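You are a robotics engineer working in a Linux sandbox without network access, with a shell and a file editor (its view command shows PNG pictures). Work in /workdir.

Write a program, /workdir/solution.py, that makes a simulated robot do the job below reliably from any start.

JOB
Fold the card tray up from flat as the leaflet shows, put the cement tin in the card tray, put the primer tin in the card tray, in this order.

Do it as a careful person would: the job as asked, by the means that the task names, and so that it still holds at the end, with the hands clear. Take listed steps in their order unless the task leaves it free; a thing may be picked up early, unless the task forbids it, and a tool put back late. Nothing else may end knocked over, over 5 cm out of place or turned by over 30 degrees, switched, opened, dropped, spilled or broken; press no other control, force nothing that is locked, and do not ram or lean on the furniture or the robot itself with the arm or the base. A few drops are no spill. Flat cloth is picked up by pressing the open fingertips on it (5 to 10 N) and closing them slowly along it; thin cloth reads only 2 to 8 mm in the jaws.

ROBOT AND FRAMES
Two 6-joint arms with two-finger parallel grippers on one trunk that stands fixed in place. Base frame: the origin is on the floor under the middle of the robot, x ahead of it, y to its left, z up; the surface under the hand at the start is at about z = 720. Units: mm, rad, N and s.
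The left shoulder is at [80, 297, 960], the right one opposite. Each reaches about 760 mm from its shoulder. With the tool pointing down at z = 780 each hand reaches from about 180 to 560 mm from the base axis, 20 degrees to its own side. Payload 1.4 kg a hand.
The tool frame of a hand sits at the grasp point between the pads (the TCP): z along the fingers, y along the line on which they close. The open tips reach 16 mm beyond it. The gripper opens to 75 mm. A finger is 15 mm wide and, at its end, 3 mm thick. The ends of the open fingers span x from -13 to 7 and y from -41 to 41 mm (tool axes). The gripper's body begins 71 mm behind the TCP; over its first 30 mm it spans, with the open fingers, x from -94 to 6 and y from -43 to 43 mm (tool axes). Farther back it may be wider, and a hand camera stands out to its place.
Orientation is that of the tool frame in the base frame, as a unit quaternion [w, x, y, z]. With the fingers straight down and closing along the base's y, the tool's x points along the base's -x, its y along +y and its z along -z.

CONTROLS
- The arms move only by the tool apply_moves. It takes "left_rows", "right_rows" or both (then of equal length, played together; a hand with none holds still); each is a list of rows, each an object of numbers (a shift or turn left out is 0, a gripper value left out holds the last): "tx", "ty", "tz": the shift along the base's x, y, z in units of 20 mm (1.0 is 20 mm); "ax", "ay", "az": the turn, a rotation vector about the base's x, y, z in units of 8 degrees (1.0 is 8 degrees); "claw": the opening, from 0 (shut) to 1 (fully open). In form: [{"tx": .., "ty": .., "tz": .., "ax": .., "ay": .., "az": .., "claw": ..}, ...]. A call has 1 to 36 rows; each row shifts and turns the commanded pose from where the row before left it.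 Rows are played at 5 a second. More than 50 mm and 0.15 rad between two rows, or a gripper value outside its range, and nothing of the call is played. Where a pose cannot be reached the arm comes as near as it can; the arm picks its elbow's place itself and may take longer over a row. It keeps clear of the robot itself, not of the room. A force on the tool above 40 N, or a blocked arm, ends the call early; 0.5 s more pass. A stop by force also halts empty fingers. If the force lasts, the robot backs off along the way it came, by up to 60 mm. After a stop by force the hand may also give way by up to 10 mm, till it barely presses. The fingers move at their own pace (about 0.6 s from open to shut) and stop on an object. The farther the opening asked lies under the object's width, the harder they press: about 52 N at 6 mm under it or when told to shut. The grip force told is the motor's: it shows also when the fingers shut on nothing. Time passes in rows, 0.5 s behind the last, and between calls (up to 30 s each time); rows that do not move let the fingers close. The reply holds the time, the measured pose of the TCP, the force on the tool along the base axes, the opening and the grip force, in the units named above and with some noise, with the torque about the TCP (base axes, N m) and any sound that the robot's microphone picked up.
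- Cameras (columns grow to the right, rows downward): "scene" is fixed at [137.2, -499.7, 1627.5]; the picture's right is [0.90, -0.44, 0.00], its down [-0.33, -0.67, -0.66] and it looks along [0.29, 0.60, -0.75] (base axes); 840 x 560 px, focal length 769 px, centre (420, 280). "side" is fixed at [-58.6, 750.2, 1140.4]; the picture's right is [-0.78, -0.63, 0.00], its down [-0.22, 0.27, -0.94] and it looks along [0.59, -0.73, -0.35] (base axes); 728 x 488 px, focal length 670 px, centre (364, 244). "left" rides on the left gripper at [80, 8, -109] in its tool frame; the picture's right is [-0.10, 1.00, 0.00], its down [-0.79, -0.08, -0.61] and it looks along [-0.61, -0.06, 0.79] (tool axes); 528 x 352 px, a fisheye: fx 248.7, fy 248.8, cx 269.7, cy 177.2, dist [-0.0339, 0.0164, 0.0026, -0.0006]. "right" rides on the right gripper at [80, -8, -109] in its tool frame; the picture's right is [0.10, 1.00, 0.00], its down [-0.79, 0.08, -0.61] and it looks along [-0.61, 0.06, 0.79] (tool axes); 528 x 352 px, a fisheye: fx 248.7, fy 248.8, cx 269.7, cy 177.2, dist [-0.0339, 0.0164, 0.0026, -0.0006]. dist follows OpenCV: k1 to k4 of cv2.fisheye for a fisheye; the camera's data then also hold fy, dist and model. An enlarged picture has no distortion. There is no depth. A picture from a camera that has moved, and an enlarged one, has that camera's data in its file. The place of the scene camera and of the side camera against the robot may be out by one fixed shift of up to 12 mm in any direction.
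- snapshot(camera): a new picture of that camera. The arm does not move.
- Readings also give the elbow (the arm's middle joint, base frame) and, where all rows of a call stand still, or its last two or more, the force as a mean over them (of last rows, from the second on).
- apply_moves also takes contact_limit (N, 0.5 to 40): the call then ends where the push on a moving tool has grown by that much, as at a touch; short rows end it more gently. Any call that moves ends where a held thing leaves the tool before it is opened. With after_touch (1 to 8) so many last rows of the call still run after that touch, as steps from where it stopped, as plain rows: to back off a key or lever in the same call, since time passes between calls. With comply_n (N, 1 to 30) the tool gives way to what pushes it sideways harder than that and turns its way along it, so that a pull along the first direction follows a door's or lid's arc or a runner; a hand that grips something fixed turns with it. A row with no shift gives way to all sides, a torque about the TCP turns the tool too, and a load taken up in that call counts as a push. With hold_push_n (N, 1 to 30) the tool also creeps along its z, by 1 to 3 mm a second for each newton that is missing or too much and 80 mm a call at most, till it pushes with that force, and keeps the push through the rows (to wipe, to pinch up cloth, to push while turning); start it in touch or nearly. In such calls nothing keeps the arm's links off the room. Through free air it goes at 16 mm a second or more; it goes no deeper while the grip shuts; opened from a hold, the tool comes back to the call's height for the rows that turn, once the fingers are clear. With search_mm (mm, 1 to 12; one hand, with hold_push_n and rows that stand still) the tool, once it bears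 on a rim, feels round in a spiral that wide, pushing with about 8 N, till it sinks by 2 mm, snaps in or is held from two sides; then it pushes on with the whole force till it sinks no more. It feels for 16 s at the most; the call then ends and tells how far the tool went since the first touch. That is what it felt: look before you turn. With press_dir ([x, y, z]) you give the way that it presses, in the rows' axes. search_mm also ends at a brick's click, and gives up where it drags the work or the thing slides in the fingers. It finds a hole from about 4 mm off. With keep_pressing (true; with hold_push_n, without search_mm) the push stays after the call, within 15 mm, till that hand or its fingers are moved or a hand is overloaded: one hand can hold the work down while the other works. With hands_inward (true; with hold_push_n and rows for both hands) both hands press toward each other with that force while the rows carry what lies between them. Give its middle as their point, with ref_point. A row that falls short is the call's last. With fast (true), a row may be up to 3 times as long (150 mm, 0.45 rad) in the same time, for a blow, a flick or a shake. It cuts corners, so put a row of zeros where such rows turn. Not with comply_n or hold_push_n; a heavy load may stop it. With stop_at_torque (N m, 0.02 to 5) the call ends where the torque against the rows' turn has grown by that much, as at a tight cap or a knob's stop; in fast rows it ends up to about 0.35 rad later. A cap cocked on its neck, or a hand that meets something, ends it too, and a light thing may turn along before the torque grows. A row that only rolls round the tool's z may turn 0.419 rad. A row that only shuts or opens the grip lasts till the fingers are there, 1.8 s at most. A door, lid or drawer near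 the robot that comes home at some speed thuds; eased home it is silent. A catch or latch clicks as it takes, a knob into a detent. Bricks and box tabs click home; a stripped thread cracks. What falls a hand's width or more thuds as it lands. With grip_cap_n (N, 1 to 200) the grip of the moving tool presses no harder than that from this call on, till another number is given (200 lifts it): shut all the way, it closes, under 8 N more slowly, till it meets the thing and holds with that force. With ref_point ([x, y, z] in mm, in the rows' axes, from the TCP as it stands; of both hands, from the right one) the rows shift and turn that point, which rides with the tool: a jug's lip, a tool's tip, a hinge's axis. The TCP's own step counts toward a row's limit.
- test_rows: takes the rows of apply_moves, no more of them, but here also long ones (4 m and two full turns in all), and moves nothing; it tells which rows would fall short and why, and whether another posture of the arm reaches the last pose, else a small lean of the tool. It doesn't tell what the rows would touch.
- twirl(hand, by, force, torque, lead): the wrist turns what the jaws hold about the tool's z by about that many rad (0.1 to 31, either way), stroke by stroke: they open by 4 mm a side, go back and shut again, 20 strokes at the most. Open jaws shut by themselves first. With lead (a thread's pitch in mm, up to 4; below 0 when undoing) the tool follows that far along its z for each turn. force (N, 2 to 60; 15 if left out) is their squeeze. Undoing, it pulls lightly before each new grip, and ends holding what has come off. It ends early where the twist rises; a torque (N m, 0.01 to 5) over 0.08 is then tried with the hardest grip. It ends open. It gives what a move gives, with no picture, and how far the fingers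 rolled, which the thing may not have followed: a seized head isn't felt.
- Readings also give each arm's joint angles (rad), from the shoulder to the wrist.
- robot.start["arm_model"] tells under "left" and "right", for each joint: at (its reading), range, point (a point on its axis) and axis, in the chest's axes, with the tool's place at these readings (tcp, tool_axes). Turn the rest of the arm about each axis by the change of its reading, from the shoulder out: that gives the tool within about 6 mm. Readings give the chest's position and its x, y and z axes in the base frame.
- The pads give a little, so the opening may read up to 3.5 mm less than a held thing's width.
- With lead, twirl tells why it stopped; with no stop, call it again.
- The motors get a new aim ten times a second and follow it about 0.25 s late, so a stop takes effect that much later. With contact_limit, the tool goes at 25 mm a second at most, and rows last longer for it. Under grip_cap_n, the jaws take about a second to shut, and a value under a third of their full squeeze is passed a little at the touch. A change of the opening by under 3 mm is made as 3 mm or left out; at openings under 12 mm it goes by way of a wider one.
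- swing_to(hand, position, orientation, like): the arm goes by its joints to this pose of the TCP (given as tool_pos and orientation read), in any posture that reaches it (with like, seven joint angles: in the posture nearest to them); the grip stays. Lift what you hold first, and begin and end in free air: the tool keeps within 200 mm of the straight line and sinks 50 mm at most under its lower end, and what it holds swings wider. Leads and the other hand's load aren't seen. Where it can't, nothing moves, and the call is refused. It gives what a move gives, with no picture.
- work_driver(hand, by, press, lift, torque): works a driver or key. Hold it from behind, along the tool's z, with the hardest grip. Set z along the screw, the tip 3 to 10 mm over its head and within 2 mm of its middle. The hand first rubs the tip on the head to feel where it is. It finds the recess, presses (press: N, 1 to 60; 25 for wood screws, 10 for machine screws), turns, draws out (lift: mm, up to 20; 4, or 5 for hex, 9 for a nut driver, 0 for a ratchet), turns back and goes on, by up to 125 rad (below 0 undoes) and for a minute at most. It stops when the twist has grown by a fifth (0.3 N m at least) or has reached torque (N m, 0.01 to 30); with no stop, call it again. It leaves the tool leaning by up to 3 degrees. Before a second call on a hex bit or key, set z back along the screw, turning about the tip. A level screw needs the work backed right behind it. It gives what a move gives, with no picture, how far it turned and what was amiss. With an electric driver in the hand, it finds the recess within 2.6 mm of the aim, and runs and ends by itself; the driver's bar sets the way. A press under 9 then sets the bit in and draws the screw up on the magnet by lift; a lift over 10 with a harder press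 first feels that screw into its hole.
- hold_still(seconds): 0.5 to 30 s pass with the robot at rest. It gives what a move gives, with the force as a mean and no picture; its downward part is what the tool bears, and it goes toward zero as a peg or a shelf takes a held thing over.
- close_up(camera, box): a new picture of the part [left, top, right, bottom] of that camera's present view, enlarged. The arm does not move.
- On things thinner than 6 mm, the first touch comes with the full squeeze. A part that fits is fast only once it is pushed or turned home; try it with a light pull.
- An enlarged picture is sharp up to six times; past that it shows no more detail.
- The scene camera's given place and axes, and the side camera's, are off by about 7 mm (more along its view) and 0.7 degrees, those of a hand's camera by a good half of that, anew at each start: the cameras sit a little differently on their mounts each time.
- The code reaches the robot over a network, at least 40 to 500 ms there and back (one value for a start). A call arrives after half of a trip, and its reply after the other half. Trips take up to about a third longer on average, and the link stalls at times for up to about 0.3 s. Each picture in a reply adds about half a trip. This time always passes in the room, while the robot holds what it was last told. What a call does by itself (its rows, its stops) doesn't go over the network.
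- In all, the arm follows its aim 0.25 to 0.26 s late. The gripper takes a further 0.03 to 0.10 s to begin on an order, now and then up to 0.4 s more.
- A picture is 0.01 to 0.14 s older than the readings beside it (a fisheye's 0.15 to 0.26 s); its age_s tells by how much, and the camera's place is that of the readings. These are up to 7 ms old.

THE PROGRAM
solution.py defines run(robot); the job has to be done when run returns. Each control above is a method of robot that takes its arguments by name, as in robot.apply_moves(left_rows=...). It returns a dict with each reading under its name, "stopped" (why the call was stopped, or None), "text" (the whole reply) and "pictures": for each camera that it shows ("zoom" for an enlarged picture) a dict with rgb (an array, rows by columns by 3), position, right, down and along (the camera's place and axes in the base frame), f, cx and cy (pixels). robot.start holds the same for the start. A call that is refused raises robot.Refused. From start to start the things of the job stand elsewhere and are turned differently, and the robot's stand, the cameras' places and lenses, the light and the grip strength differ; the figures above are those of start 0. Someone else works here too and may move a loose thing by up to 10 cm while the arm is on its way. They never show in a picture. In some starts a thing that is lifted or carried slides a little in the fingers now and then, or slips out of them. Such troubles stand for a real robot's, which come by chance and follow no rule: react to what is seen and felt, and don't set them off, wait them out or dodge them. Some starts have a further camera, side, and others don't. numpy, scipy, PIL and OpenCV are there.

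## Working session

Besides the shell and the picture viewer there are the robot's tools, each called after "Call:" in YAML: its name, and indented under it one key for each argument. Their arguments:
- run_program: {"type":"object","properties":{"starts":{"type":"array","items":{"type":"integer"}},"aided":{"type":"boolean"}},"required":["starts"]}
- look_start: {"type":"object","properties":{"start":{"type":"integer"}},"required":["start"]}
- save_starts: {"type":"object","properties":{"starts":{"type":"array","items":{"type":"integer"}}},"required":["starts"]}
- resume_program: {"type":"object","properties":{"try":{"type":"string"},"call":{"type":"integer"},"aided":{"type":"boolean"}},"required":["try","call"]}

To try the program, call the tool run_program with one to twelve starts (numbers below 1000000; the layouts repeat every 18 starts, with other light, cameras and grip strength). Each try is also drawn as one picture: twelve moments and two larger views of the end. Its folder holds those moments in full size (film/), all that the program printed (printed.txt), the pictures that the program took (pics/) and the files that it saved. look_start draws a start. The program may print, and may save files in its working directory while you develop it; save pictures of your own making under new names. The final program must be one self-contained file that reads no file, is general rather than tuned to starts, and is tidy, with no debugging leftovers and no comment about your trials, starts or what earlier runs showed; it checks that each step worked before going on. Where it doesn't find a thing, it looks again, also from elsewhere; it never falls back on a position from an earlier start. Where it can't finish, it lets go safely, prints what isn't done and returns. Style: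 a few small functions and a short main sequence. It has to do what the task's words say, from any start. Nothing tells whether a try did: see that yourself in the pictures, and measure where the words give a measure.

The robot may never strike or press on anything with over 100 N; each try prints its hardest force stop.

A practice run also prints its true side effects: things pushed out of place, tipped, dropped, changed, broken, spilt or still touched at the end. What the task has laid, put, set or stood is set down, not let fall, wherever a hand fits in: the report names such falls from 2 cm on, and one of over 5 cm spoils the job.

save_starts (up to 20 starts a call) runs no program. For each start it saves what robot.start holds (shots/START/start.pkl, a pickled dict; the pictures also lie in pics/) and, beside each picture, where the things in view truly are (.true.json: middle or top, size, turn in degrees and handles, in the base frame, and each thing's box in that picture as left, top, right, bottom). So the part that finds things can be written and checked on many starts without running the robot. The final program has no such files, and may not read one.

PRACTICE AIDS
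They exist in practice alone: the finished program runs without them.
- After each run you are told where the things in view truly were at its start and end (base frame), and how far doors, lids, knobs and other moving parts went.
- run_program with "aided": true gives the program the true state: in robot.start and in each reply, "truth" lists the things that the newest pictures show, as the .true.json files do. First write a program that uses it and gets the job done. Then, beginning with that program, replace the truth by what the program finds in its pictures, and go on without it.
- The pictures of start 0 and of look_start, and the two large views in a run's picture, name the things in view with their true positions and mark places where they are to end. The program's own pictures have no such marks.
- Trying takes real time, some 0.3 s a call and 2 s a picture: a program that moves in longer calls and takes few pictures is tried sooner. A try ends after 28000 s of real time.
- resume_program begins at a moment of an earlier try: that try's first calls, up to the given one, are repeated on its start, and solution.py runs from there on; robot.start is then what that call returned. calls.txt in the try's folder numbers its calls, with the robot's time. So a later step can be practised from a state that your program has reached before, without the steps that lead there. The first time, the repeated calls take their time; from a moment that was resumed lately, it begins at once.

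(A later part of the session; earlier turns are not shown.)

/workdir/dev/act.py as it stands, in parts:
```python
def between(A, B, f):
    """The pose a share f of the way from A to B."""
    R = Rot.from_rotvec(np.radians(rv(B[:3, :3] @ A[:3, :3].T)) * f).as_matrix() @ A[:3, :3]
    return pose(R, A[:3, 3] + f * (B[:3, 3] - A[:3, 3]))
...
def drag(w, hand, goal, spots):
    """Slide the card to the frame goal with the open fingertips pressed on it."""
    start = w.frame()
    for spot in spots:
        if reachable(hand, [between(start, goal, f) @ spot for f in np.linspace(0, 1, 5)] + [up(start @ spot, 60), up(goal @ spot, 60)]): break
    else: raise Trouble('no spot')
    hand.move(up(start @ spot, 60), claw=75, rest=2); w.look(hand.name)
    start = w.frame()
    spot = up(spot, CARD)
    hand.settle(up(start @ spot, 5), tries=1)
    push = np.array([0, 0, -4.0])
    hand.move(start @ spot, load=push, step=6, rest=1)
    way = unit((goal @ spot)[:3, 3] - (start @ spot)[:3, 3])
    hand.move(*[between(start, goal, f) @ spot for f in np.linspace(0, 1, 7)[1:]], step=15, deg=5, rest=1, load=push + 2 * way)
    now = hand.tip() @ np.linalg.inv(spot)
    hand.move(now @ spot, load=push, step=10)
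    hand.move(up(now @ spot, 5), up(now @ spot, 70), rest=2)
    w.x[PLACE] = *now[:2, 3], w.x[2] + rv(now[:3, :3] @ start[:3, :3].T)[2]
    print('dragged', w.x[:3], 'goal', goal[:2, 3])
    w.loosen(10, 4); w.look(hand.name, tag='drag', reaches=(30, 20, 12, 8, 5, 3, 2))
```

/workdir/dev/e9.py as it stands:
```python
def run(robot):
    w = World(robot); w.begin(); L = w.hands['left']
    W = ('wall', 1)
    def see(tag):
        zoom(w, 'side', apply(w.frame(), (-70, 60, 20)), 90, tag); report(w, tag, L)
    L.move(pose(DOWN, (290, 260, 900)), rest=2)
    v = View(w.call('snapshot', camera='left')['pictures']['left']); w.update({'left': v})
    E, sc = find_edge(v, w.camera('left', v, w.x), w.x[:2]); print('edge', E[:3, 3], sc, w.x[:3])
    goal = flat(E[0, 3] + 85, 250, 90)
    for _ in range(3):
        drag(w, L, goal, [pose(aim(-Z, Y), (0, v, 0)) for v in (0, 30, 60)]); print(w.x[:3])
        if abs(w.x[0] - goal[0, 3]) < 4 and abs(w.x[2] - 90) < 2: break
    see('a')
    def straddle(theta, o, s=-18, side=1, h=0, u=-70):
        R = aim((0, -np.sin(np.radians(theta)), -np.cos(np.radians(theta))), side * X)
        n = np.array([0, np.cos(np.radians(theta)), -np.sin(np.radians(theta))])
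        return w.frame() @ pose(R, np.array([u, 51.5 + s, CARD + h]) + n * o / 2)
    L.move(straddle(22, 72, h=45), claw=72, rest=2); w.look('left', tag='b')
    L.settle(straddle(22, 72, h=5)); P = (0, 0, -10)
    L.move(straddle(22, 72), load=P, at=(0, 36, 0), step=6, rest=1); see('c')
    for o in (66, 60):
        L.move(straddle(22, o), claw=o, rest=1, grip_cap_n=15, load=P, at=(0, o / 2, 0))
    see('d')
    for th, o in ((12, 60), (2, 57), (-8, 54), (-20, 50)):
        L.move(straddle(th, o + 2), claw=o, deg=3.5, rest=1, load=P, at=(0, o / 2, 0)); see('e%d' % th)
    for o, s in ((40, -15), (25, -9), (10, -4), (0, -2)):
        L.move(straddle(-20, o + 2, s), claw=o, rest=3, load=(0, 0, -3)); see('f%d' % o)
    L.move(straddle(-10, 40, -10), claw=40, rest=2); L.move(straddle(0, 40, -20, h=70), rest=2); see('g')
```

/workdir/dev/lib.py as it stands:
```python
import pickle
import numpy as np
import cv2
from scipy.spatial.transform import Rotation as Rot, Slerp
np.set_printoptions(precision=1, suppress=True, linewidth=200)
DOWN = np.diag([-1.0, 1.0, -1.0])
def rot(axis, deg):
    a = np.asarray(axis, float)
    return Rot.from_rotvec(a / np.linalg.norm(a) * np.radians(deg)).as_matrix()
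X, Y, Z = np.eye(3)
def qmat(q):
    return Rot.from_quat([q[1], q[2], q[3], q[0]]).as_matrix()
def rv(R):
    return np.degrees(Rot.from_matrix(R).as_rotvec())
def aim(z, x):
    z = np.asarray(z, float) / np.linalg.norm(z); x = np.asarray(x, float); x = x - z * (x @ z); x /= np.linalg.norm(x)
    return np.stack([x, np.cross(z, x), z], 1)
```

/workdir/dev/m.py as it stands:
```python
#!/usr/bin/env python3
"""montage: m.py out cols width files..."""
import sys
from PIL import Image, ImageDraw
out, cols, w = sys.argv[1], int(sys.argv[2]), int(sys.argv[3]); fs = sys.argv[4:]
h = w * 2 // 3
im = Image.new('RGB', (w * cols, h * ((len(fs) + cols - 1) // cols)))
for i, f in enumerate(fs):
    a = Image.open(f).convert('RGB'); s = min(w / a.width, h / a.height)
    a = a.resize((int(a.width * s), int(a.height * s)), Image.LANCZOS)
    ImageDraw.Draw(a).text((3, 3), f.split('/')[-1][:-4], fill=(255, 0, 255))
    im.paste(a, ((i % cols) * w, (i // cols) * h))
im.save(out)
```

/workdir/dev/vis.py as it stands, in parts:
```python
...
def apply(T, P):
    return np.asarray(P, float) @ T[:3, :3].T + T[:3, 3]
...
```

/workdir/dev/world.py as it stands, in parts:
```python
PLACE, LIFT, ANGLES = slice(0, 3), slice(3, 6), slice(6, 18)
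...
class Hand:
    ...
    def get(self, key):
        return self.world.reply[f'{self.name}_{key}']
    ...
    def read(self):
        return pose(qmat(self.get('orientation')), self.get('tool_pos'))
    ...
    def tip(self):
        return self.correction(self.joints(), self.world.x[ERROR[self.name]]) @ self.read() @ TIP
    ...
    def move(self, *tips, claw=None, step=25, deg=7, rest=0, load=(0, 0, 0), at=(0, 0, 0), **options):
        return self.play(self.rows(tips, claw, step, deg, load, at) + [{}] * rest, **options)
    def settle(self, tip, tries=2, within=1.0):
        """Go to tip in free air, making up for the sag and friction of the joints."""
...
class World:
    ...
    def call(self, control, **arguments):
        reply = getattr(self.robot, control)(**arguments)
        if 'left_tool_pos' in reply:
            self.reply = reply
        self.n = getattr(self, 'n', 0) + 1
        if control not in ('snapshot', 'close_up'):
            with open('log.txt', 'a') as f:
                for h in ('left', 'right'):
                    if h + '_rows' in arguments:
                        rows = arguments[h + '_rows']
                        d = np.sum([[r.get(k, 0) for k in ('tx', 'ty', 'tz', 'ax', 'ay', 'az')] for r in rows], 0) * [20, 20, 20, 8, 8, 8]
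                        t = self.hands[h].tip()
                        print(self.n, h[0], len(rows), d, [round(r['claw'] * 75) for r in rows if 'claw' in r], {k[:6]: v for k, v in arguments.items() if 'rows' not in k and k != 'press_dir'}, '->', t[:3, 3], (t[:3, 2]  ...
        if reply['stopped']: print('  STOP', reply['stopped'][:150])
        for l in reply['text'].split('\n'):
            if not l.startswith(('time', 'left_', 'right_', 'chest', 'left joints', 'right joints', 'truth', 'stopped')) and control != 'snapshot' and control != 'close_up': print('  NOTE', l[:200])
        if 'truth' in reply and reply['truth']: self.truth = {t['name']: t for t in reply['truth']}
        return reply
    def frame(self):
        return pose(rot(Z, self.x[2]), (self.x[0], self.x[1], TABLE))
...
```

Call:
run_program:
  starts: [17]
  aided: true

```text
start 17: the program ran to its end; ended at 63 s after 56 calls; force stops 4, the hardest at 57 N; side effects: none; picture: runs/016_start17/film.png
truly, at the start (base frame, mm): card tray middle [421.0, 262.0, 721.0], turned -91.0 degrees; cement tin middle [475.0, -132.0, 764.0], turned 69.0 degrees; card tray inside top [425.0, 262.0, 723.0], turned -91.0 degrees; primer tin middle [382.0, -96.0, 764.0], turned 69.0 degrees; blue t-shirt middle [463.0, -406.0, 765.0], its own corners (two of the hem, then the upper outer ends) [[563.0, -450.0, 722.0], [530.0, -431.0, 721.0], [560.0, -366.0, 750.0], [560.0, -381.0, 724.0]], the middle of its top edge [405.0, -384.0, 798.0], 12% lying open; card tray front wall middle [345.0, 263.0, 721.0], turned to -0.0 degrees (shut 90.0, open 0.0); card tray right front ear middle [345.0, 136.0, 721.0], turned to 0.0 degrees (shut 90.0, open 0.0); card tray right outer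 wall middle [419.0, 129.0, 721.0], turned to 0.0 degrees (shut 90.0, open 0.0); card tray right wall top middle [418.0, 102.0, 721.0], turned to -0.0 degrees (shut 90.0, open 0.0); card tray left front ear middle [349.0, 390.0, 721.0], turned to 0.0 degrees (shut 90.0, open 0.0); card tray right inner wall middle [418.0, 75.0, 721.0], turned to -0.0 degrees (shut 90.0, open 0.0); card tray back wall middle [497.0, 260.0, 721.0], turned to -0.0 degrees (shut 90.0, open 0.0); card tray right back ear middle [493.0, 133.0, 721.0], turned to 0.0 degrees (shut 90.0, open 0.0); card tray left outer wall middle [423.0, 394.0, 721.0], turned to 0.0 degrees (shut 90.0, open 0.0); card tray left wall top middle [424.0, 421.0, 721.0], turned to -0.0 degrees (shut 90.0, open 0.0); card tray left back ear middle [497.0, 387.0, 721.0], turned to 0.0 degrees (shut 90.0, open 0.0)
truly, at the end (base frame, mm): card tray middle [353.0, 249.0, 721.0], turned -91.0 degrees; cement tin middle [475.0, -132.0, 764.0], turned 69.0 degrees; card tray inside top [357.0, 249.0, 723.0], turned -91.0 degrees; primer tin middle [382.0, -96.0, 764.0], turned 69.0 degrees; card tray right front ear middle [276.0, 124.0, 722.0], turned to 1.4 degrees (shut 90.0, open 0.0); card tray front wall middle [277.0, 251.0, 722.0], turned to 0.0 degrees (shut 90.0, open 0.0); card tray right outer wall middle [350.0, 117.0, 722.0], turned to 0.0 degrees (shut 90.0, open 0.0); card tray right wall top middle [349.0, 89.0, 722.0], turned to -0.0 degrees (shut 90.0, open 0.0); card tray right inner wall middle [349.0, 63.0, 722.0], turned to -0.0 degrees (shut 90.0, open 0.0); card tray right back ear middle [424.0, 120.0, 722.0], turned to 0.0 degrees (shut 90.0, open 0.0); card tray back wall middle [428.0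, 247.0, 722.0], turned to 0.0 degrees (shut 90.0, open 0.0); blue t-shirt middle [463.0, -406.0, 765.0], its own corners (two of the hem, then the upper outer ends) [[563.0, -450.0, 722.0], [530.0, -431.0, 721.0], [560.0, -366.0, 750.0], [560.0, -381.0, 724.0]], the middle of its top edge [405.0, -384.0, 798.0], 12% lying open; card tray left front ear middle [281.0, 378.0, 722.0], turned to 0.1 degrees (shut 90.0, open 0.0); card tray left outer wall middle [356.0, 382.0, 722.0], turned to 0.0 degrees (shut 90.0, open 0.0); card tray left back ear middle [430.0, 374.0, 722.0], turned to 0.0 degrees (shut 90.0, open 0.0); card tray left wall top middle [356.0, 409.0, 722.0], turned to 0.0 degrees (shut 90.0, open 0.0)
truly, parts that move: card tray front wall turns from 90 (shut) to 0 (open) degrees: -0 at the start, -0 to -0 on the way, 0 at the end; card tray right front ear turns from 90 (shut) to 0 (open) degrees: 0 at the start, 0 to 1.4 on the way, 1.4 at the end; card tray right outer wall turns from 90 (shut) to 0 (open) degrees: 0 at the start, 0 to 0 on the way, 0 at the end; card tray right wall top turns from 90 (shut) to 0 (open) degrees: -0 at the start, -0 to -0 on the way, -0 at the end; card tray left front ear turns from 90 (shut) to 0 (open) degrees: 0 at the start, 0 to 0.1 on the way, 0.1 at the end; card tray right inner wall turns from 90 (shut) to 0 (open) degrees: -0 at the start, -0 to -0 on the way, -0 at the end; card tray back wall turns from 90 (shut) to 0 (open) degrees: -0 at the start, -0 to -0 on the way, 0 at the end; card tray right back ear turns from 90 (shut) to 0 (open) degrees: 0 at the start, 0 to 0 on the way, 0 at the end
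0. ]
[359. 254.  89.]
a [353.0, 251.0, 721.0] -91.0 t0  | l [-0.  13.7 68.9] z[ -0.  -0. -57.] F[-1.  1. -0.] o74.9
  STOP stopped in row 4 (left hand): the force on the tool passed its limit at 52 N (the readings are from after the stop); the commanded pose is now the mea
  NOTE stops so far: 1, the hardest at 52 N
  STOP stopped in row 8 (left hand): the force on the tool passed its limit at 47 N (the readings are from after the stop); the commanded pose is now the mea
  NOTE stops so far: 2, the hardest at 52 N
c [354.0, 252.0, 722.0] -91.0 t0 rfe=1 | l [-63.1  65.6  18.7] z[  4. -23. -53.] F[-0. -0.  2.] o72.0
  STOP stopped in row 4 (left hand): the force on the tool passed its limit at 51 N (the readings are from after the stop); the commanded pose is now the mea
  NOTE stops so far: 3, the hardest at 52 N
  STOP stopped in row 3 (left hand): the force on the tool passed its limit at 57 N (the readings are from after the stop); the commanded pose is now the mea
  NOTE stops so far: 4, the hardest at 57 N
d [355.0, 253.0, 722.0] -91.0 t0 rfe=1 | l [-56.6  71.9  14.2] z[  5. -20. -53.] F[ 0. -0.  1.] o59.8
  NOTE stops so far: 4, the hardest at 57 N
e12 [355.0, 253.0, 722.0] -91.0 t0 rfe=1 | l [-61.5  73.3   3.4] z[  2. -10. -56.] F[-2.  0. 32.] o59.5
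  NOTE stops so far: 4, the hardest at 57 N
e2 [355.0, 253.0, 722.0] -91.0 t0 rfe=1 | l [-62.   73.4   0.9] z[  1.  -1. -57.] F[-5.  1. 16.] o56.4
  NOTE stops so far: 4, the hardest at 57 N
e-8 [355.0, 252.0, 721.0] -91.0 t0 rfe=1 | l [-63.3  71.2   6. ] z[  1.   9. -57.] F[-2.  2. 14.] o53.3
  NOTE stops so far: 4, the hardest at 57 N
e-20 [355.0, 252.0, 721.0] -91.0 t0 rfe=1 | l [-64.5  68.   11.1] z[  1.  21. -53.] F[-2.  2. 10.] o49.9
  NOTE stops so far: 4, the hardest at 57 N
f40 [355.0, 251.0, 721.0] -91.0 t0 rfe=1 | l [-66.6  63.9  10.2] z[  0.  21. -53.] F[-2.  1.  5.] o40.0
  NOTE stops so far: 4, the hardest at 57 N
f25 [354.0, 250.0, 721.0] -91.0 t0 rfe=1 | l [-68.   60.4   7.8] z[ -0.  21. -53.] F[-1.  1.  5.] o27.6
  NOTE stops so far: 4, the hardest at 57 N
f10 [352.0, 249.0, 721.0] -91.0 t0 rfe=1 | l [-69.2  56.8   4.8] z[ -0.  21. -54.] F[-1.  1.  5.] o11.2
  NOTE stops so far: 4, the hardest at 57 N
f0 [351.0, 249.0, 722.0] -92.0 t0 rfe=1 | l [-70.6  54.9   2.6] z[ -1.  20. -54.] F[-1. -0.  5.] o0.0
  NOTE stops so far: 4, the hardest at 57 N
  NOTE stops so far: 4, the hardest at 57 N
g [353.0, 249.0, 721.0] -91.0 t0 rfe=1 | l [-74.1  52.4  66.9] z[ -2.   0. -57.] F[ 2. -1. -1.] o40.0
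```

```bash
cd /workdir; cat runs/016*/log.txt | cut -c1-200; head -12 runs/016*/printed.txt | cut -c1-200; cd runs/016*; python3 ../../dev/m.py /tmp/a.png 3 600 b_left.jpg c.jpg d.jpg e12.jpg e2.jpg e-8.jpg
```

```text
1 l 5 [-43.7  33.2 -13.1   0.1   2.1   2. ] [] {} -> [289.7 259.1 899.2] [ -0.   0. -57.] F [ 2. -1.  1.] o 74.9 0.0 
3 l 10 [ 136.5    7.7 -121.4   -0.2    0.2   -0.8] [75] {} -> [426.8 267.3 780.1] [  0.   0. -57.] F [-2.  0.  1.] o 74.9 0.2 
5 l 5 [  0.5   0.8 -53.3   0.2  -0.4   0. ] [] {} -> [429.2 266.8 730.6] [  0.  -0. -57.] F [ 0. -1. -0.] o 74.9 0.1 
6 l 2 [-1.2 -0.3 -3.1  0.1  0.2 -0.3] [] {} -> [428.1 266.3 726.9] [  0.  -0. -57.] F [-0. -0. -0.] o 74.9 0.1 
7 l 4 [ -2.8   0.5 -13.    0.1   0.4  -0. ] [] {} -> [425.9 267.  721.6] [ -0.  -0. -57.] F [-0. -0.  5.] o 74.9 0.1 
8 l 9 [-105.2  -16.     4.8    0.2    3.4    1. ] [] {} -> [349.1 249.2 721.1] [  2.  -0. -57.] F [ 3. -0.  5.] o 74.9 0.1 
9 l 3 [26.9 -0.6 -2.5 -0.2 -5.1 -0.4] [] {} -> [351.5 250.4 720.8] [  2.  -0. -57.] F [-2.  0.  7.] o 74.9 0.2 
10 l 6 [ 2.9 -0.9 75.3 -0.2 -0.3  0. ] [] {} -> [347.3 249.2 784.8] [  1.  -0. -57.] F [-0.  0. -1.] o 74.9 0.1 
12 l 4 [ 43.    7.3 -12.    0.1   1.8  -1.1] [75] {} -> [391.1 255.5 777.6] [  0.   0. -57.] F [-1.  0.  1.] o 74.9 0.0 
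14 l 5 [  0.    1.7 -52.6   0.1  -0.1   0.1] [] {} -> [391.5 255.8 726.1] [ -0.   0. -57.] F [ 0. -0.  0.] o 74.9 0.1 
15 l 2 [ 0.2  0.9  1.3 -0.  -0.1  0.2] [] {} -> [391.4 255.8 726.2] [ -0.   0. -57.] F [ 0. -0.  0.] o 74.9 0.0 
16 l 3 [ -2.2   0.6 -11.6   0.1   0.3  -0. ] [] {} -> [391.4 256.7 721.7] [ -0.  -0. -57.] F [ 1. -1.  4.] o 74.9 0.0 
17 l 8 [-69.8  -6.4   2.8   0.3   3.6   1.4] [] {} -> [344.9 252.4 721.5] [  1.  -0. -57.] F [3. 1. 3.] o 74.9 0.1 
18 l 3 [23.9  2.1 -1.9 -0.3 -4.3 -0.1] [] {} -> [346.7 253.7 721.3] [  1.  -0. -57.] F [-2.  1.  5.] o 74.9 0.2 
19 l 6 [ 2.  -0.8 75.6 -0.2 -0.1  0. ] [] {} -> [341.9 254.7 785.6] [ -0.  -0. -57.] F [-0. -1. -1.] o 74.9 0.1 
21 l 4 [ 23.8   2.7 -12.3   0.1   0.7  -1.1] [75] {} -> [367.7 256.1 778.1] [  0.  -0. -57.] F [-2. -0. -1.] o 74.9 0.2 
23 l 5 [ -0.4   0.3 -52.5   0.   -0.    0.1] [] {} -> [369.1 255.8 727.7] [ -0.  -0. -57.] F [ 2. -0. -0.] o 74.9 0.0 
24 l 3 [ -1.7   0.6 -10.9   0.1   0.2  -0. ] [] {} -> [368.5 256.  721.5] [  0.  -0. -57.] F [ 0. -0.  4.] o 74.9 0.1 
25 l 8 [-47.5  -5.2   1.8   0.1   3.6   1.2] [] {} -> [345.7 252.2 722.2] [  1.  -0. -57.] F [5. 1. 6.] o 74.9 0.0 
26 l 3 [24.2  2.3 -1.3 -0.1 -4.6  0.1] [] {} -> [348.6 253.5 721.9] [  1.  -0. -57.] F [ 3. -1.  4.] o 74.9 0.0 
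27 l 6 [ 2.  -0.8 75.6 -0.2 -0.2  0. ] [] {} -> [345.  254.2 788.6] [  0.  -0. -57.] F [-1.  1. -0.] o 74.9 0.1 
30 l 16 [-59.1 -63.1 -42.8  16.1 -15.6 -90.6] [72] {} -> [291.6 188.6 750.7] [ 21.   0. -53.] F [ 0. -0. -0.] o 72.0 0.1 
32 l 4 [ -1.4  -3.3 -41.2  -0.7  -0.2  -0.2] [] {} -> [289.5 192.1 738.5] [ 23.   3. -53.] F [-0. -2.  1.] o 72.0 0.0 stopped in row 4 (left hand): the force on the tool passed i
33 l 11 [-31.8   3.4 -45.2  -3.4   9.4   0.9] [] {} -> [290.5 192.1 738.7] [ 23.   3. -53.] F [-0. -0.  2.] o 72.0 0.0 stopped in row 8 (left hand): the force on the tool passed i
35 l 4 [-29.8   3.2 -44.3  -3.8   9.5   1. ] [66] {'grip_c': 15} -> [286.2 195.7 735.4] [ 22.   3. -53.] F [-2.  1.  2.] o 65.8 0.0 stopped in row 4 (left hand): the force on the tool passed i
36 l 3 [-22.5  -0.5 -40.   -4.1   8.7   1.2] [60] {'grip_c': 15} -> [284.4 198.7 734.2] [ 20.   5. -53.] F [ 0. -0.  1.] o 59.8 0.1 stopped in row 3 (left hand): the force on the tool passed i
38 l 6 [-17.3  -5.9 -28.8  -5.9  15.4   2.2] [60] {} -> [282.8 193.9 723.4] [ 10.   1. -56.] F [-2.  0. 32.] o 59.5 0.0 
40 l 4 [11.  -4.   8.6 -0.5  8.   0.2] [57] {} -> [282.8 193.4 720.9] [  1.   1. -57.] F [-5.  1. 16.] o 56.4 0.0 
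42 l 4 [14.3 -4.   5.  -0.5  7.6 -0.2] [54] {} -> [284.9 192.  726. ] [ -9.   1. -57.] F [-2.  2. 14.] o 53.3 0.1 
44 l 4 [19.2 -4.   0.5 -0.7  8.9 -0.6] [50] {} -> [288.1 190.8 731.1] [-21.   1. -53.] F [-2.  2. 10.] o 49.9 0.1 
46 l 4 [1.1 3.4 9.8 1.5 0.3 0.3] [40] {} -> [292.1 188.6 730.2] [-21.   0. -53.] F [-2.  1.  5.] o 40.0 0.1 
48 l 4 [ 1.  -0.  -2.6 -0.   0.   0. ] [25] {} -> [295.6 187.1 727.8] [-21.   0. -53.] F [-1.  1.  5.] o 27.6 0.0 
50 l 4 [ 2.  -0.  -2.6 -0.   0.   0. ] [10] {} -> [299.2 185.9 724.8] [-21.  -0. -54.] F [-1.  1.  5.] o 11.2 0.1 
52 l 4 [ 2.6 -0.  -1.8 -0.   0.   0. ] [0] {} -> [301.  184.4 722.6] [-20.  -0. -54.] F [-1. -0.  5.] o 0.0 20.0 
54 l 4 [-16.3   2.4   8.3   0.6  -9.2   0.1] [40] {} -> [283.7 184.4 726.8] [-13.  -1. -56.] F [ 0. -1.  4.] o 39.8 0.0 
55 l 5 [  6.8   0.   66.7  -0.1 -10.   -0.2] [] {} -> [303.4 180.9 786.9] [ -1.  -2. -57.] F [ 2. -1. -1.] o 40.0 0.1 
edge [253.2 268.3 720. ] 0.411001 [428.2 266.8  89. ]
dragged [349.2 249.2  89.6] goal [338.2 250. ]
[391.7 256.4  88.5]
dragged [344.9 252.4  89.9] goal [338.2 250. ]
[369.  255.2  88.8]
dragged [345.8 252.2  90. ] goal [338.2 250. ]
[359. 254.  89.]
a [353.0, 251.0, 721.0] -91.0 t0  | l [-0.  13.7 68.9] z[ -0.  -0. -57.] F[-1.  1. -0.] o74.9
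  STOP stopped in row 4 (left hand): the force on the tool passed its limit at 52 N (the readings are from after the stop); the commanded pose is now the mea
  NOTE stops so far: 1, the hardest at 52 N
  STOP stopped in row 8 (left hand): the force on the tool passed its limit at 47 N (the readings are from after the stop); the commanded pose is now the mea
  NOTE stops so far: 2, the hardest at 52 N
```

View /tmp/a.png

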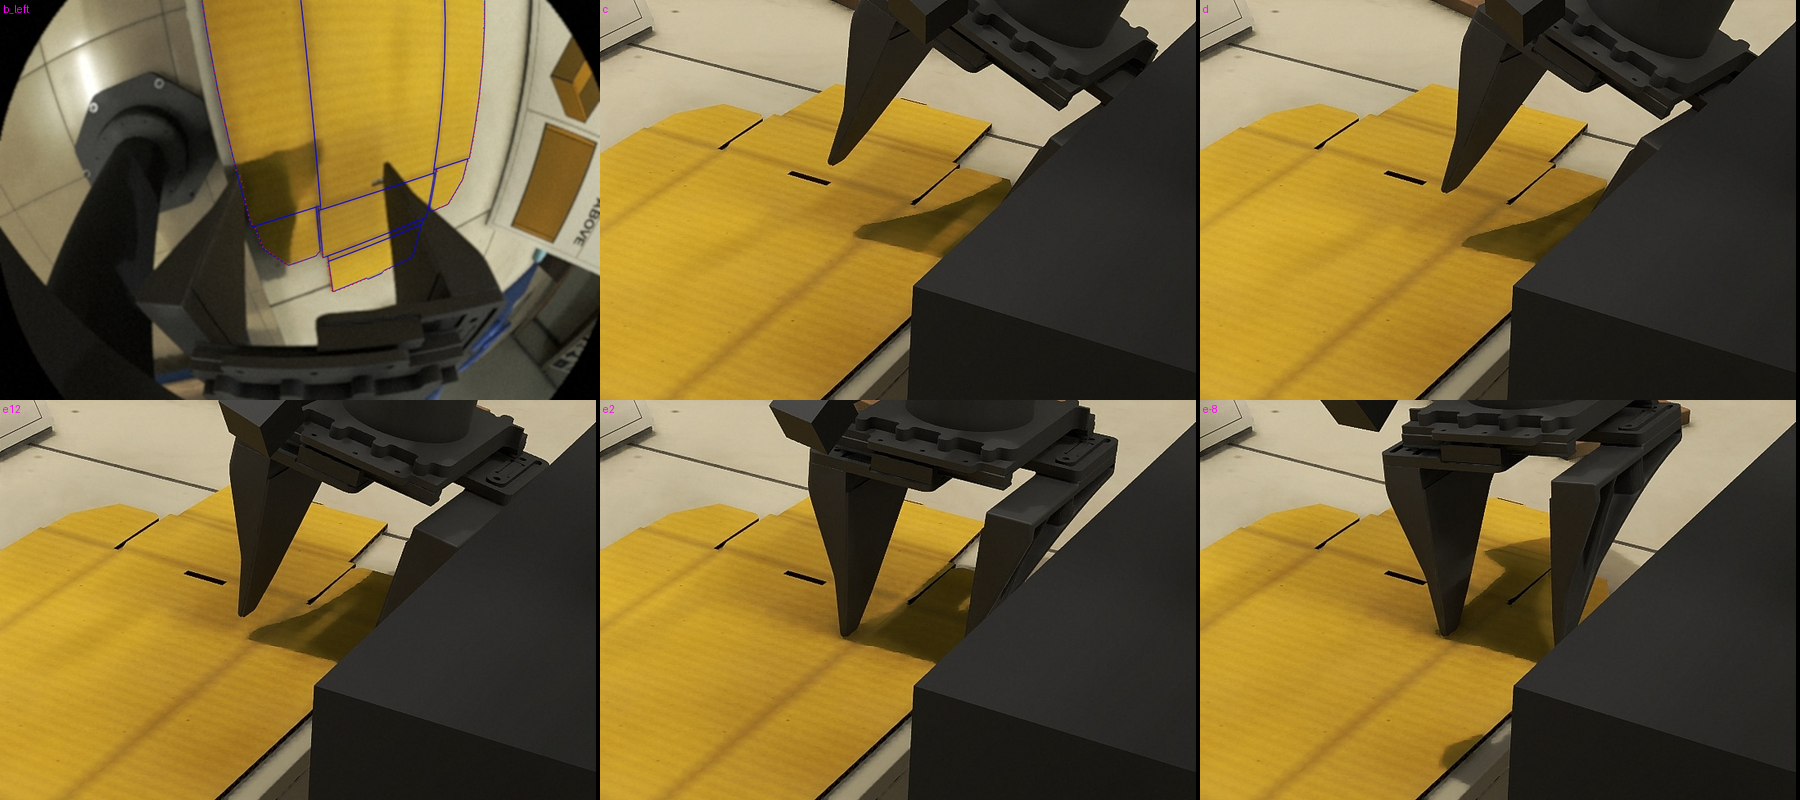

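```bash
cd /workdir; sed -i 's/push = np.array(\[0, 0, -4.0\])/push = np.array([0, 0, -10.0])/; s/load=push + 2 \* way/load=push + 5.5 * way/; s/step=15, deg=5, rest=1, load=push/step=10, deg=4, rest=2, load=push/' dev/act.py
sed -i "s/if not l.startswith(('time',/if not l.startswith(('stops so', 'time',/" dev/world.py
sed -i 's/goal = flat(E\[0, 3\] + 85, 250, 90)/goal = flat(E[0, 3] + 81, 250, 90)/; s/for _ in range(3):/for _ in range(4):/' dev/e9.py
dev/mk.sh dev/lib.py dev/kin.py dev/vis.py dev/world.py dev/act.py dev/e9.py
```

```text
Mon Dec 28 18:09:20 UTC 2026
```

Call:
run_program:
  starts: [17]
  aided: true

```text
start 17: the program ran to its end; ended at 71 s after 58 calls; force stops 0; side effects: none; picture: runs/017_start17/film.png
truly, at the start (base frame, mm): card tray middle [421.0, 262.0, 721.0], turned -91.0 degrees; cement tin middle [475.0, -132.0, 764.0], turned 69.0 degrees; card tray inside top [425.0, 262.0, 723.0], turned -91.0 degrees; primer tin middle [382.0, -96.0, 764.0], turned 69.0 degrees; blue t-shirt middle [463.0, -406.0, 765.0], its own corners (two of the hem, then the upper outer ends) [[563.0, -450.0, 722.0], [530.0, -431.0, 721.0], [560.0, -366.0, 750.0], [560.0, -381.0, 724.0]], the middle of its top edge [405.0, -384.0, 798.0], 12% lying open; card tray front wall middle [345.0, 263.0, 721.0], turned to -0.0 degrees (shut 90.0, open 0.0); card tray right front ear middle [345.0, 136.0, 721.0], turned to 0.0 degrees (shut 90.0, open 0.0); card tray right outer wall middle [419.0, 129.0, 721.0], turned to 0.0 degrees (shut 90.0, open 0.0); card tray right wall top middle [418.0, 102.0, 721.0], turned to -0.0 degrees (shut 90.0, open 0.0); card tray left front ear middle [349.0, 390.0, 721.0], turned to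 0.0 degrees (shut 90.0, open 0.0); card tray right inner wall middle [418.0, 75.0, 721.0], turned to -0.0 degrees (shut 90.0, open 0.0); card tray back wall middle [497.0, 260.0, 721.0], turned to -0.0 degrees (shut 90.0, open 0.0); card tray right back ear middle [493.0, 133.0, 721.0], turned to 0.0 degrees (shut 90.0, open 0.0); card tray left outer wall middle [423.0, 394.0, 721.0], turned to 0.0 degrees (shut 90.0, open 0.0); card tray left wall top middle [424.0, 421.0, 721.0], turned to -0.0 degrees (shut 90.0, open 0.0); card tray left back ear middle [497.0, 387.0, 721.0], turned to 0.0 degrees (shut 90.0, open 0.0)
truly, at the end (base frame, mm): card tray middle [334.0, 250.0, 721.0], turned -90.0 degrees; cement tin middle [475.0, -132.0, 764.0], turned 69.0 degrees; card tray inside top [338.0, 250.0, 723.0], turned -90.0 degrees; primer tin middle [382.0, -96.0, 764.0], turned 69.0 degrees; card tray right front ear middle [261.0, 123.0, 725.0], turned to 0.0 degrees (shut 90.0, open 0.0); card tray right outer wall middle [335.0, 118.0, 722.0], turned to 0.0 degrees (shut 90.0, open 0.0); card tray front wall middle [259.0, 250.0, 725.0], turned to 8.2 degrees (shut 90.0, open 0.0); card tray right wall top middle [335.0, 90.0, 722.0], turned to -0.0 degrees (shut 90.0, open 0.0); card tray right inner wall middle [335.0, 64.0, 722.0], turned to -0.0 degrees (shut 90.0, open 0.0); card tray right back ear middle [409.0, 123.0, 722.0], turned to 0.0 degrees (shut 90.0, open 0.0); card tray back wall middle [410.0, 250.0, 722.0], turned to 0.1 degrees (shut 90.0, open 0.0); blue t-shirt middle [463.0, -406.0, 765.0], its own corners (two of the hem, then the upper outer ends) [[563.0, -450.0, 722.0], [530.0, -431.0, 721.0], [560.0, -366.0, 750.0], [560.0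, -381.0, 724.0]], the middle of its top edge [405.0, -384.0, 798.0], 12% lying open; card tray left front ear middle [260.0, 377.0, 725.0], turned to 0.0 degrees (shut 90.0, open 0.0); card tray left outer wall middle [334.0, 383.0, 722.0], turned to 0.0 degrees (shut 90.0, open 0.0); card tray left back ear middle [408.0, 377.0, 722.0], turned to 0.0 degrees (shut 90.0, open 0.0); card tray left wall top middle [334.0, 410.0, 722.0], turned to -0.0 degrees (shut 90.0, open 0.0)
truly, parts that move: card tray front wall turns from 90 (shut) to 0 (open) degrees: -0 at the start, -0 to 25 on the way, 8.2 at the end; card tray right front ear turns from 90 (shut) to 0 (open) degrees: 0 at the start, 0 to 0 on the way, 0 at the end; card tray right outer wall turns from 90 (shut) to 0 (open) degrees: 0 at the start, 0 to 0 on the way, 0 at the end; card tray right wall top turns from 90 (shut) to 0 (open) degrees: -0 at the start, -0 to -0 on the way, -0 at the end; card tray left front ear turns from 90 (shut) to 0 (open) degrees: 0 at the start, 0 to 0 on the way, 0 at the end; card tray right inner wall turns from 90 (shut) to 0 (open) degrees: -0 at the start, -0 to -0 on the way, -0 at the end; card tray back wall turns from 90 (shut) to 0 (open) degrees: -0 at the start, -0 to 0.1 on the way, 0.1 at the end; card tray right back ear turns from 90 (shut) to 0 (open) degrees: 0 at the start, 0 to 0 on the way, 0 at the end
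edge [253.2 267.6 720. ] 0.47483632 [428.2 266.8  89. ]
dragged [332.4 249.1  90.1] goal [334.2 250. ]
[358.4 252.5  88.4]
dragged [331.6 251.8  90. ] goal [334.2 250. ]
[342.  252.2  89.2]
dragged [330.7 250.9  89.8] goal [334.2 250. ]
[335.6 250.7  89.6]
a [332.0, 248.0, 721.0] -90.0 t0  | l [ 1.4  6.9 68.6] z[  0.   2. -57.] F[-0. -1. -1.] o74.9
c [332.0, 248.0, 721.0] -90.0 t0  | l [-70.4  73.4 -10.2] z[ -0. -20. -54.] F[-2. -0. 14.] o72.0
d [331.0, 248.0, 721.0] -90.0 t0  | l [-70.1  68.3  -8.4] z[ -0. -20. -54.] F[-6. -2. 13.] o60.6
e12 [331.0, 248.0, 721.0] -90.0 t0  | l [-70.7  70.2  -3.8] z[ -0. -11. -56.] F[-2. -1.  9.] o60.8
e2 [331.0, 248.0, 721.0] -90.0 t0 fw=13 | l [-71.   70.6   1.6] z[ -0.  -1. -57.] F[-3. -0.  9.] o59.0
e-8 [332.0, 248.0, 721.0] -90.0 t0 fw=25 | l [-71.5  70.1   6.7] z[ -0.   9. -57.] F[-4.  1.  7.] o55.4
e-20 [334.0, 248.0, 721.0] -89.0 t0 fw=8 | l [-72.8  66.3  11.6] z[ -1.  21. -53.] F[-3.  0.  9.] o48.6
f40 [334.0, 248.0, 721.0] -89.0 t0 fw=8 | l [-74.5  55.1  10.3] z[ -1.  19. -54.] F[-2. -1.  2.] o39.3
f25 [333.0, 248.0, 721.0] -90.0 t0 fw=8 | l [-75.3  53.    7.9] z[ -1.  19. -54.] F[1. 0. 3.] o23.9
f10 [332.0, 248.0, 721.0] -90.0 t0 fw=8 | l [-75.1  50.7   6. ] z[ -1.  19. -54.] F[ 1. -1.  3.] o12.5
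f0 [332.0, 248.0, 721.0] -90.0 t0 fw=8 | l [-74.7  49.7   3.6] z[ -1.  19. -54.] F[-1.  0.  3.] o0.0
g [334.0, 250.0, 721.0] -90.0 t0 fw=8 | l [-74.   48.1  72.3] z[ -1.  -0. -57.] F[ 0. -1. -0.] o40.0
```

```bash
cd /workdir; cd runs/017*; head -12 printed.txt; cat log.txt | cut -c1-170 | sed -n 5,18p; python3 ../../dev/m.py /tmp/a.png 4 480 c.jpg d.jpg e12.jpg e2.jpg e-8.jpg e-20.jpg f40.jpg f25.jpg f10.jpg f0.jpg g.jpg
```

```text
edge [253.2 267.6 720. ] 0.47483632 [428.2 266.8  89. ]
dragged [332.4 249.1  90.1] goal [334.2 250. ]
[358.4 252.5  88.4]
dragged [331.6 251.8  90. ] goal [334.2 250. ]
[342.  252.2  89.2]
dragged [330.7 250.9  89.8] goal [334.2 250. ]
[335.6 250.7  89.6]
a [332.0, 248.0, 721.0] -90.0 t0  | l [ 1.4  6.9 68.6] z[  0.   2. -57.] F[-0. -1. -1.] o74.9
c [332.0, 248.0, 721.0] -90.0 t0  | l [-70.4  73.4 -10.2] z[ -0. -20. -54.] F[-2. -0. 14.] o72.0
d [331.0, 248.0, 721.0] -90.0 t0  | l [-70.1  68.3  -8.4] z[ -0. -20. -54.] F[-6. -2. 13.] o60.6
e12 [331.0, 248.0, 721.0] -90.0 t0  | l [-70.7  70.2  -3.8] z[ -0. -11. -56.] F[-2. -1.  9.] o60.8
e2 [331.0, 248.0, 721.0] -90.0 t0 fw=13 | l [-71.   70.6   1.6] z[ -0.  -1. -57.] F[-3. -0.  9.] o59.0
7 l 6 [ -7.3   1.2 -24.9   0.3   1.1  -0. ] [] {} -> [426.5 266.1 721.1] [ -0.  -0. -57.] F [ 0.  0. 10.] o 74.9 0.1 
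8 l 19 [-136.7  -15.3   13.6    0.4    9.3    1. ] [] {} -> [332.4 249.1 720.3] [ -1.  -0. -57.] F [ 6. -0. 11.] o 74.9 0.0 
9 l 5 [47.2 -1.3 -7.  -0.1 -9.8 -0. ] [] {} -> [338.2 249.  720.4] [  0.  -0. -57.] F [ 1.  1. 11.] o 74.9 0.0 
10 l 6 [ 2.6 -2.  82.3 -0.5  0.1  0. ] [] {} -> [331.3 249.  784.7] [ -1.  -0. -57.] F [ 2. -0. -1.] o 74.9 0.0 
12 l 4 [ 25.4   3.3 -11.4   0.1  -0.6  -1.7] [75] {} -> [355.8 252.  776.9] [ -0.   0. -57.] F [-4. -0.  2.] o 74.9 0.1 
14 l 5 [ -0.1   1.5 -52.7   0.   -0.    0.2] [] {} -> [358.2 252.  725.7] [  0.   0. -57.] F [ 0. -1.  1.] o 74.9 0.2 
15 l 2 [ 0.2  0.8  1.8 -0.1  0.1  0.1] [] {} -> [357.3 253.  725.2] [  0.  -0. -57.] F [ 1.  0. -0.] o 74.9 0.1 
16 l 5 [ -4.1   1.5 -18.7   0.4   0.3  -0. ] [] {} -> [357.  253.8 721.4] [  0.   0. -57.] F [ 1. -0. 12.] o 74.9 0.1 
17 l 13 [-71.3  -1.1   6.8   0.5  10.2   1.5] [] {} -> [331.7 251.9 721.2] [ -1.  -0. -57.] F [ 6.  1. 11.] o 74.9 0.0 
18 l 5 [ 47.2   0.1  -6.1  -0.3 -10.    0. ] [] {} -> [337.3 252.2 721.3] [  0.  -0. -57.] F [-1. -1. 11.] o 74.9 0.0 
19 l 6 [ 2.2 -1.7 82.4 -0.4  0.1  0. ] [] {} -> [328.6 253.8 785.6] [ -1.   0. -57.] F [-1. -1. -2.] o 74.9 0.1 
21 l 3 [  9.6   0.5 -11.6   0.1  -0.6  -0.8] [75] {} -> [340.5 252.7 777.9] [  0.   0. -57.] F [ 4. -0. -0.] o 74.9 0.0 
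23 l 5 [  1.   -0.4 -53.2   0.   -0.3  -0. ] [] {} -> [341.6 252.7 727.6] [ -0.  -0. -57.] F [1. 1. 1.] o 74.9 0.0 
24 l 4 [ -3.2   1.6 -17.4   0.4   0.2  -0. ] [] {} -> [340.1 252.9 721.4] [ -0.  -0. -57.] F [ 1.  0. 11.] o 74.9 0.0 
```

View /tmp/a.png

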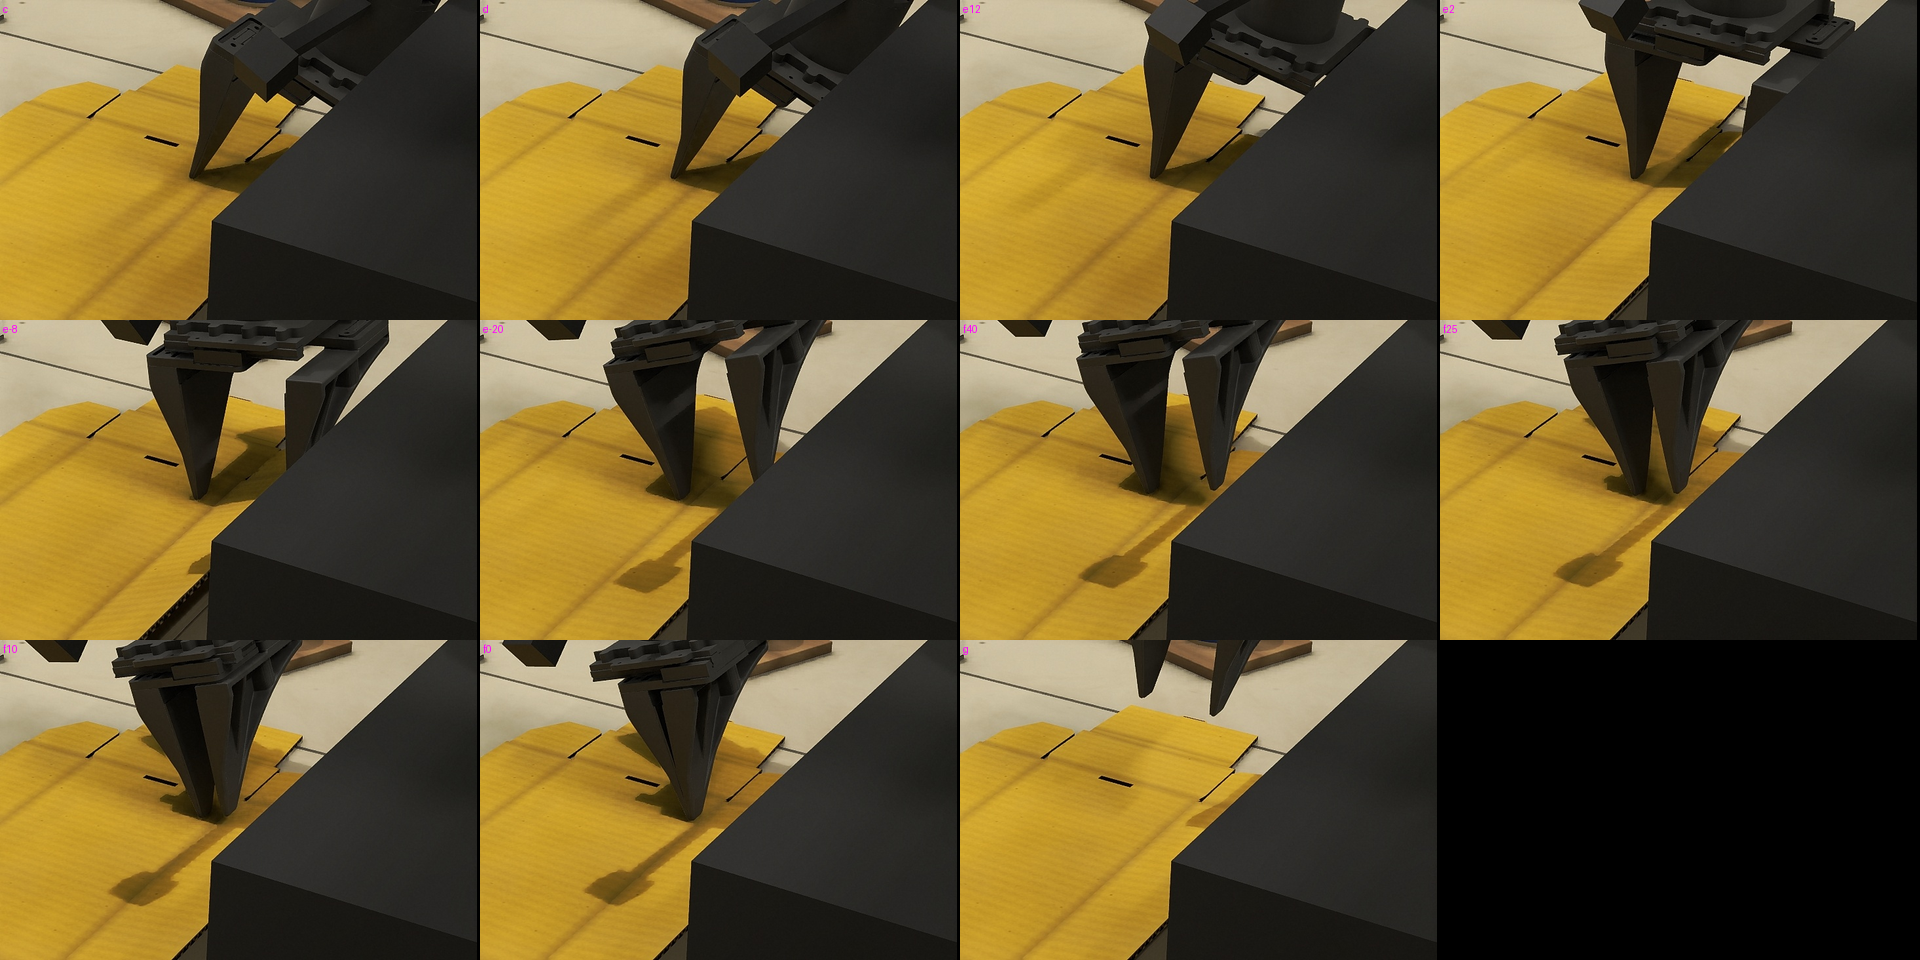

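```bash
cd /workdir; python3 - <<'EOF'
s=open('dev/e9.py').read()
a=s.index("    L.settle(straddle(22, 72, h=5))")
s=s[:a]+'''    L.settle(straddle(22, 72, h=4)); P = (0, 0, -18)
    L.move(straddle(22, 72), load=(0, 0, -2), at=(0, 36, 0), step=4, rest=1)
    L.move(straddle(22, 72), load=P, at=(0, 36, 0), step=8, rest=1); see('c')
    s = apply(np.linalg.inv(w.frame()) @ L.tip(), (0, 36, 0))[1] - 51.5; print('s', s)
    o = (48.3 - s) * np.cos(np.radians(22))
    L.move(straddle(22, o, s), claw=o - 4, rest=3, grip_cap_n=12, load=P, at=(0, o / 2, 0)); print(L.get('gripper_force'))
    see('d')
    for th in (12, 2, -8, -20):
        o = L.get('opening')
        L.move(straddle(th, o - 2, s), claw=o - 8, deg=3.5, rest=1, load=P, at=(0, o / 2, 0)); see('e%d' % th); print(L.get('gripper_force'))
    for o, s in ((35, -12), (22, -8), (10, -4), (0, -2)):
        L.move(straddle(-20, o + 2, s), claw=o, rest=3, load=(0, 0, -4)); see('f%d' % o)
    L.move(straddle(-10, 40, -10), claw=40, rest=2); L.move(straddle(0, 40, -20, h=70), rest=2); see('g')
'''
s=s.replace("    see('a')\n","").replace("def run(robot):\n","def run(robot):\n")
open('dev/e9.py','w').write(s)
s=open('dev/act.py').read()
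s=s.replace("    start = w.frame()\n    for spot in spots:","    start = w.frame(); goal = between(start, goal, 1.35)\n    for spot in spots:")
s=s.replace("    w.x[PLACE] = *now[:2, 3]","    now = between(start, now, 1 / 1.35)\n    w.x[PLACE] = *now[:2, 3]")
s=s.replace("    hand.move(start @ spot, load=push, step=6, rest=1)","    hand.move(start @ spot, load=push / 5, step=4)\n    hand.move(start @ spot, load=push, step=8)")
open('dev/act.py','w').write(s)
EOF
dev/mk.sh dev/lib.py dev/kin.py dev/vis.py dev/world.py dev/act.py dev/e9.py
```

```text
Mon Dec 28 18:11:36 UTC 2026
```

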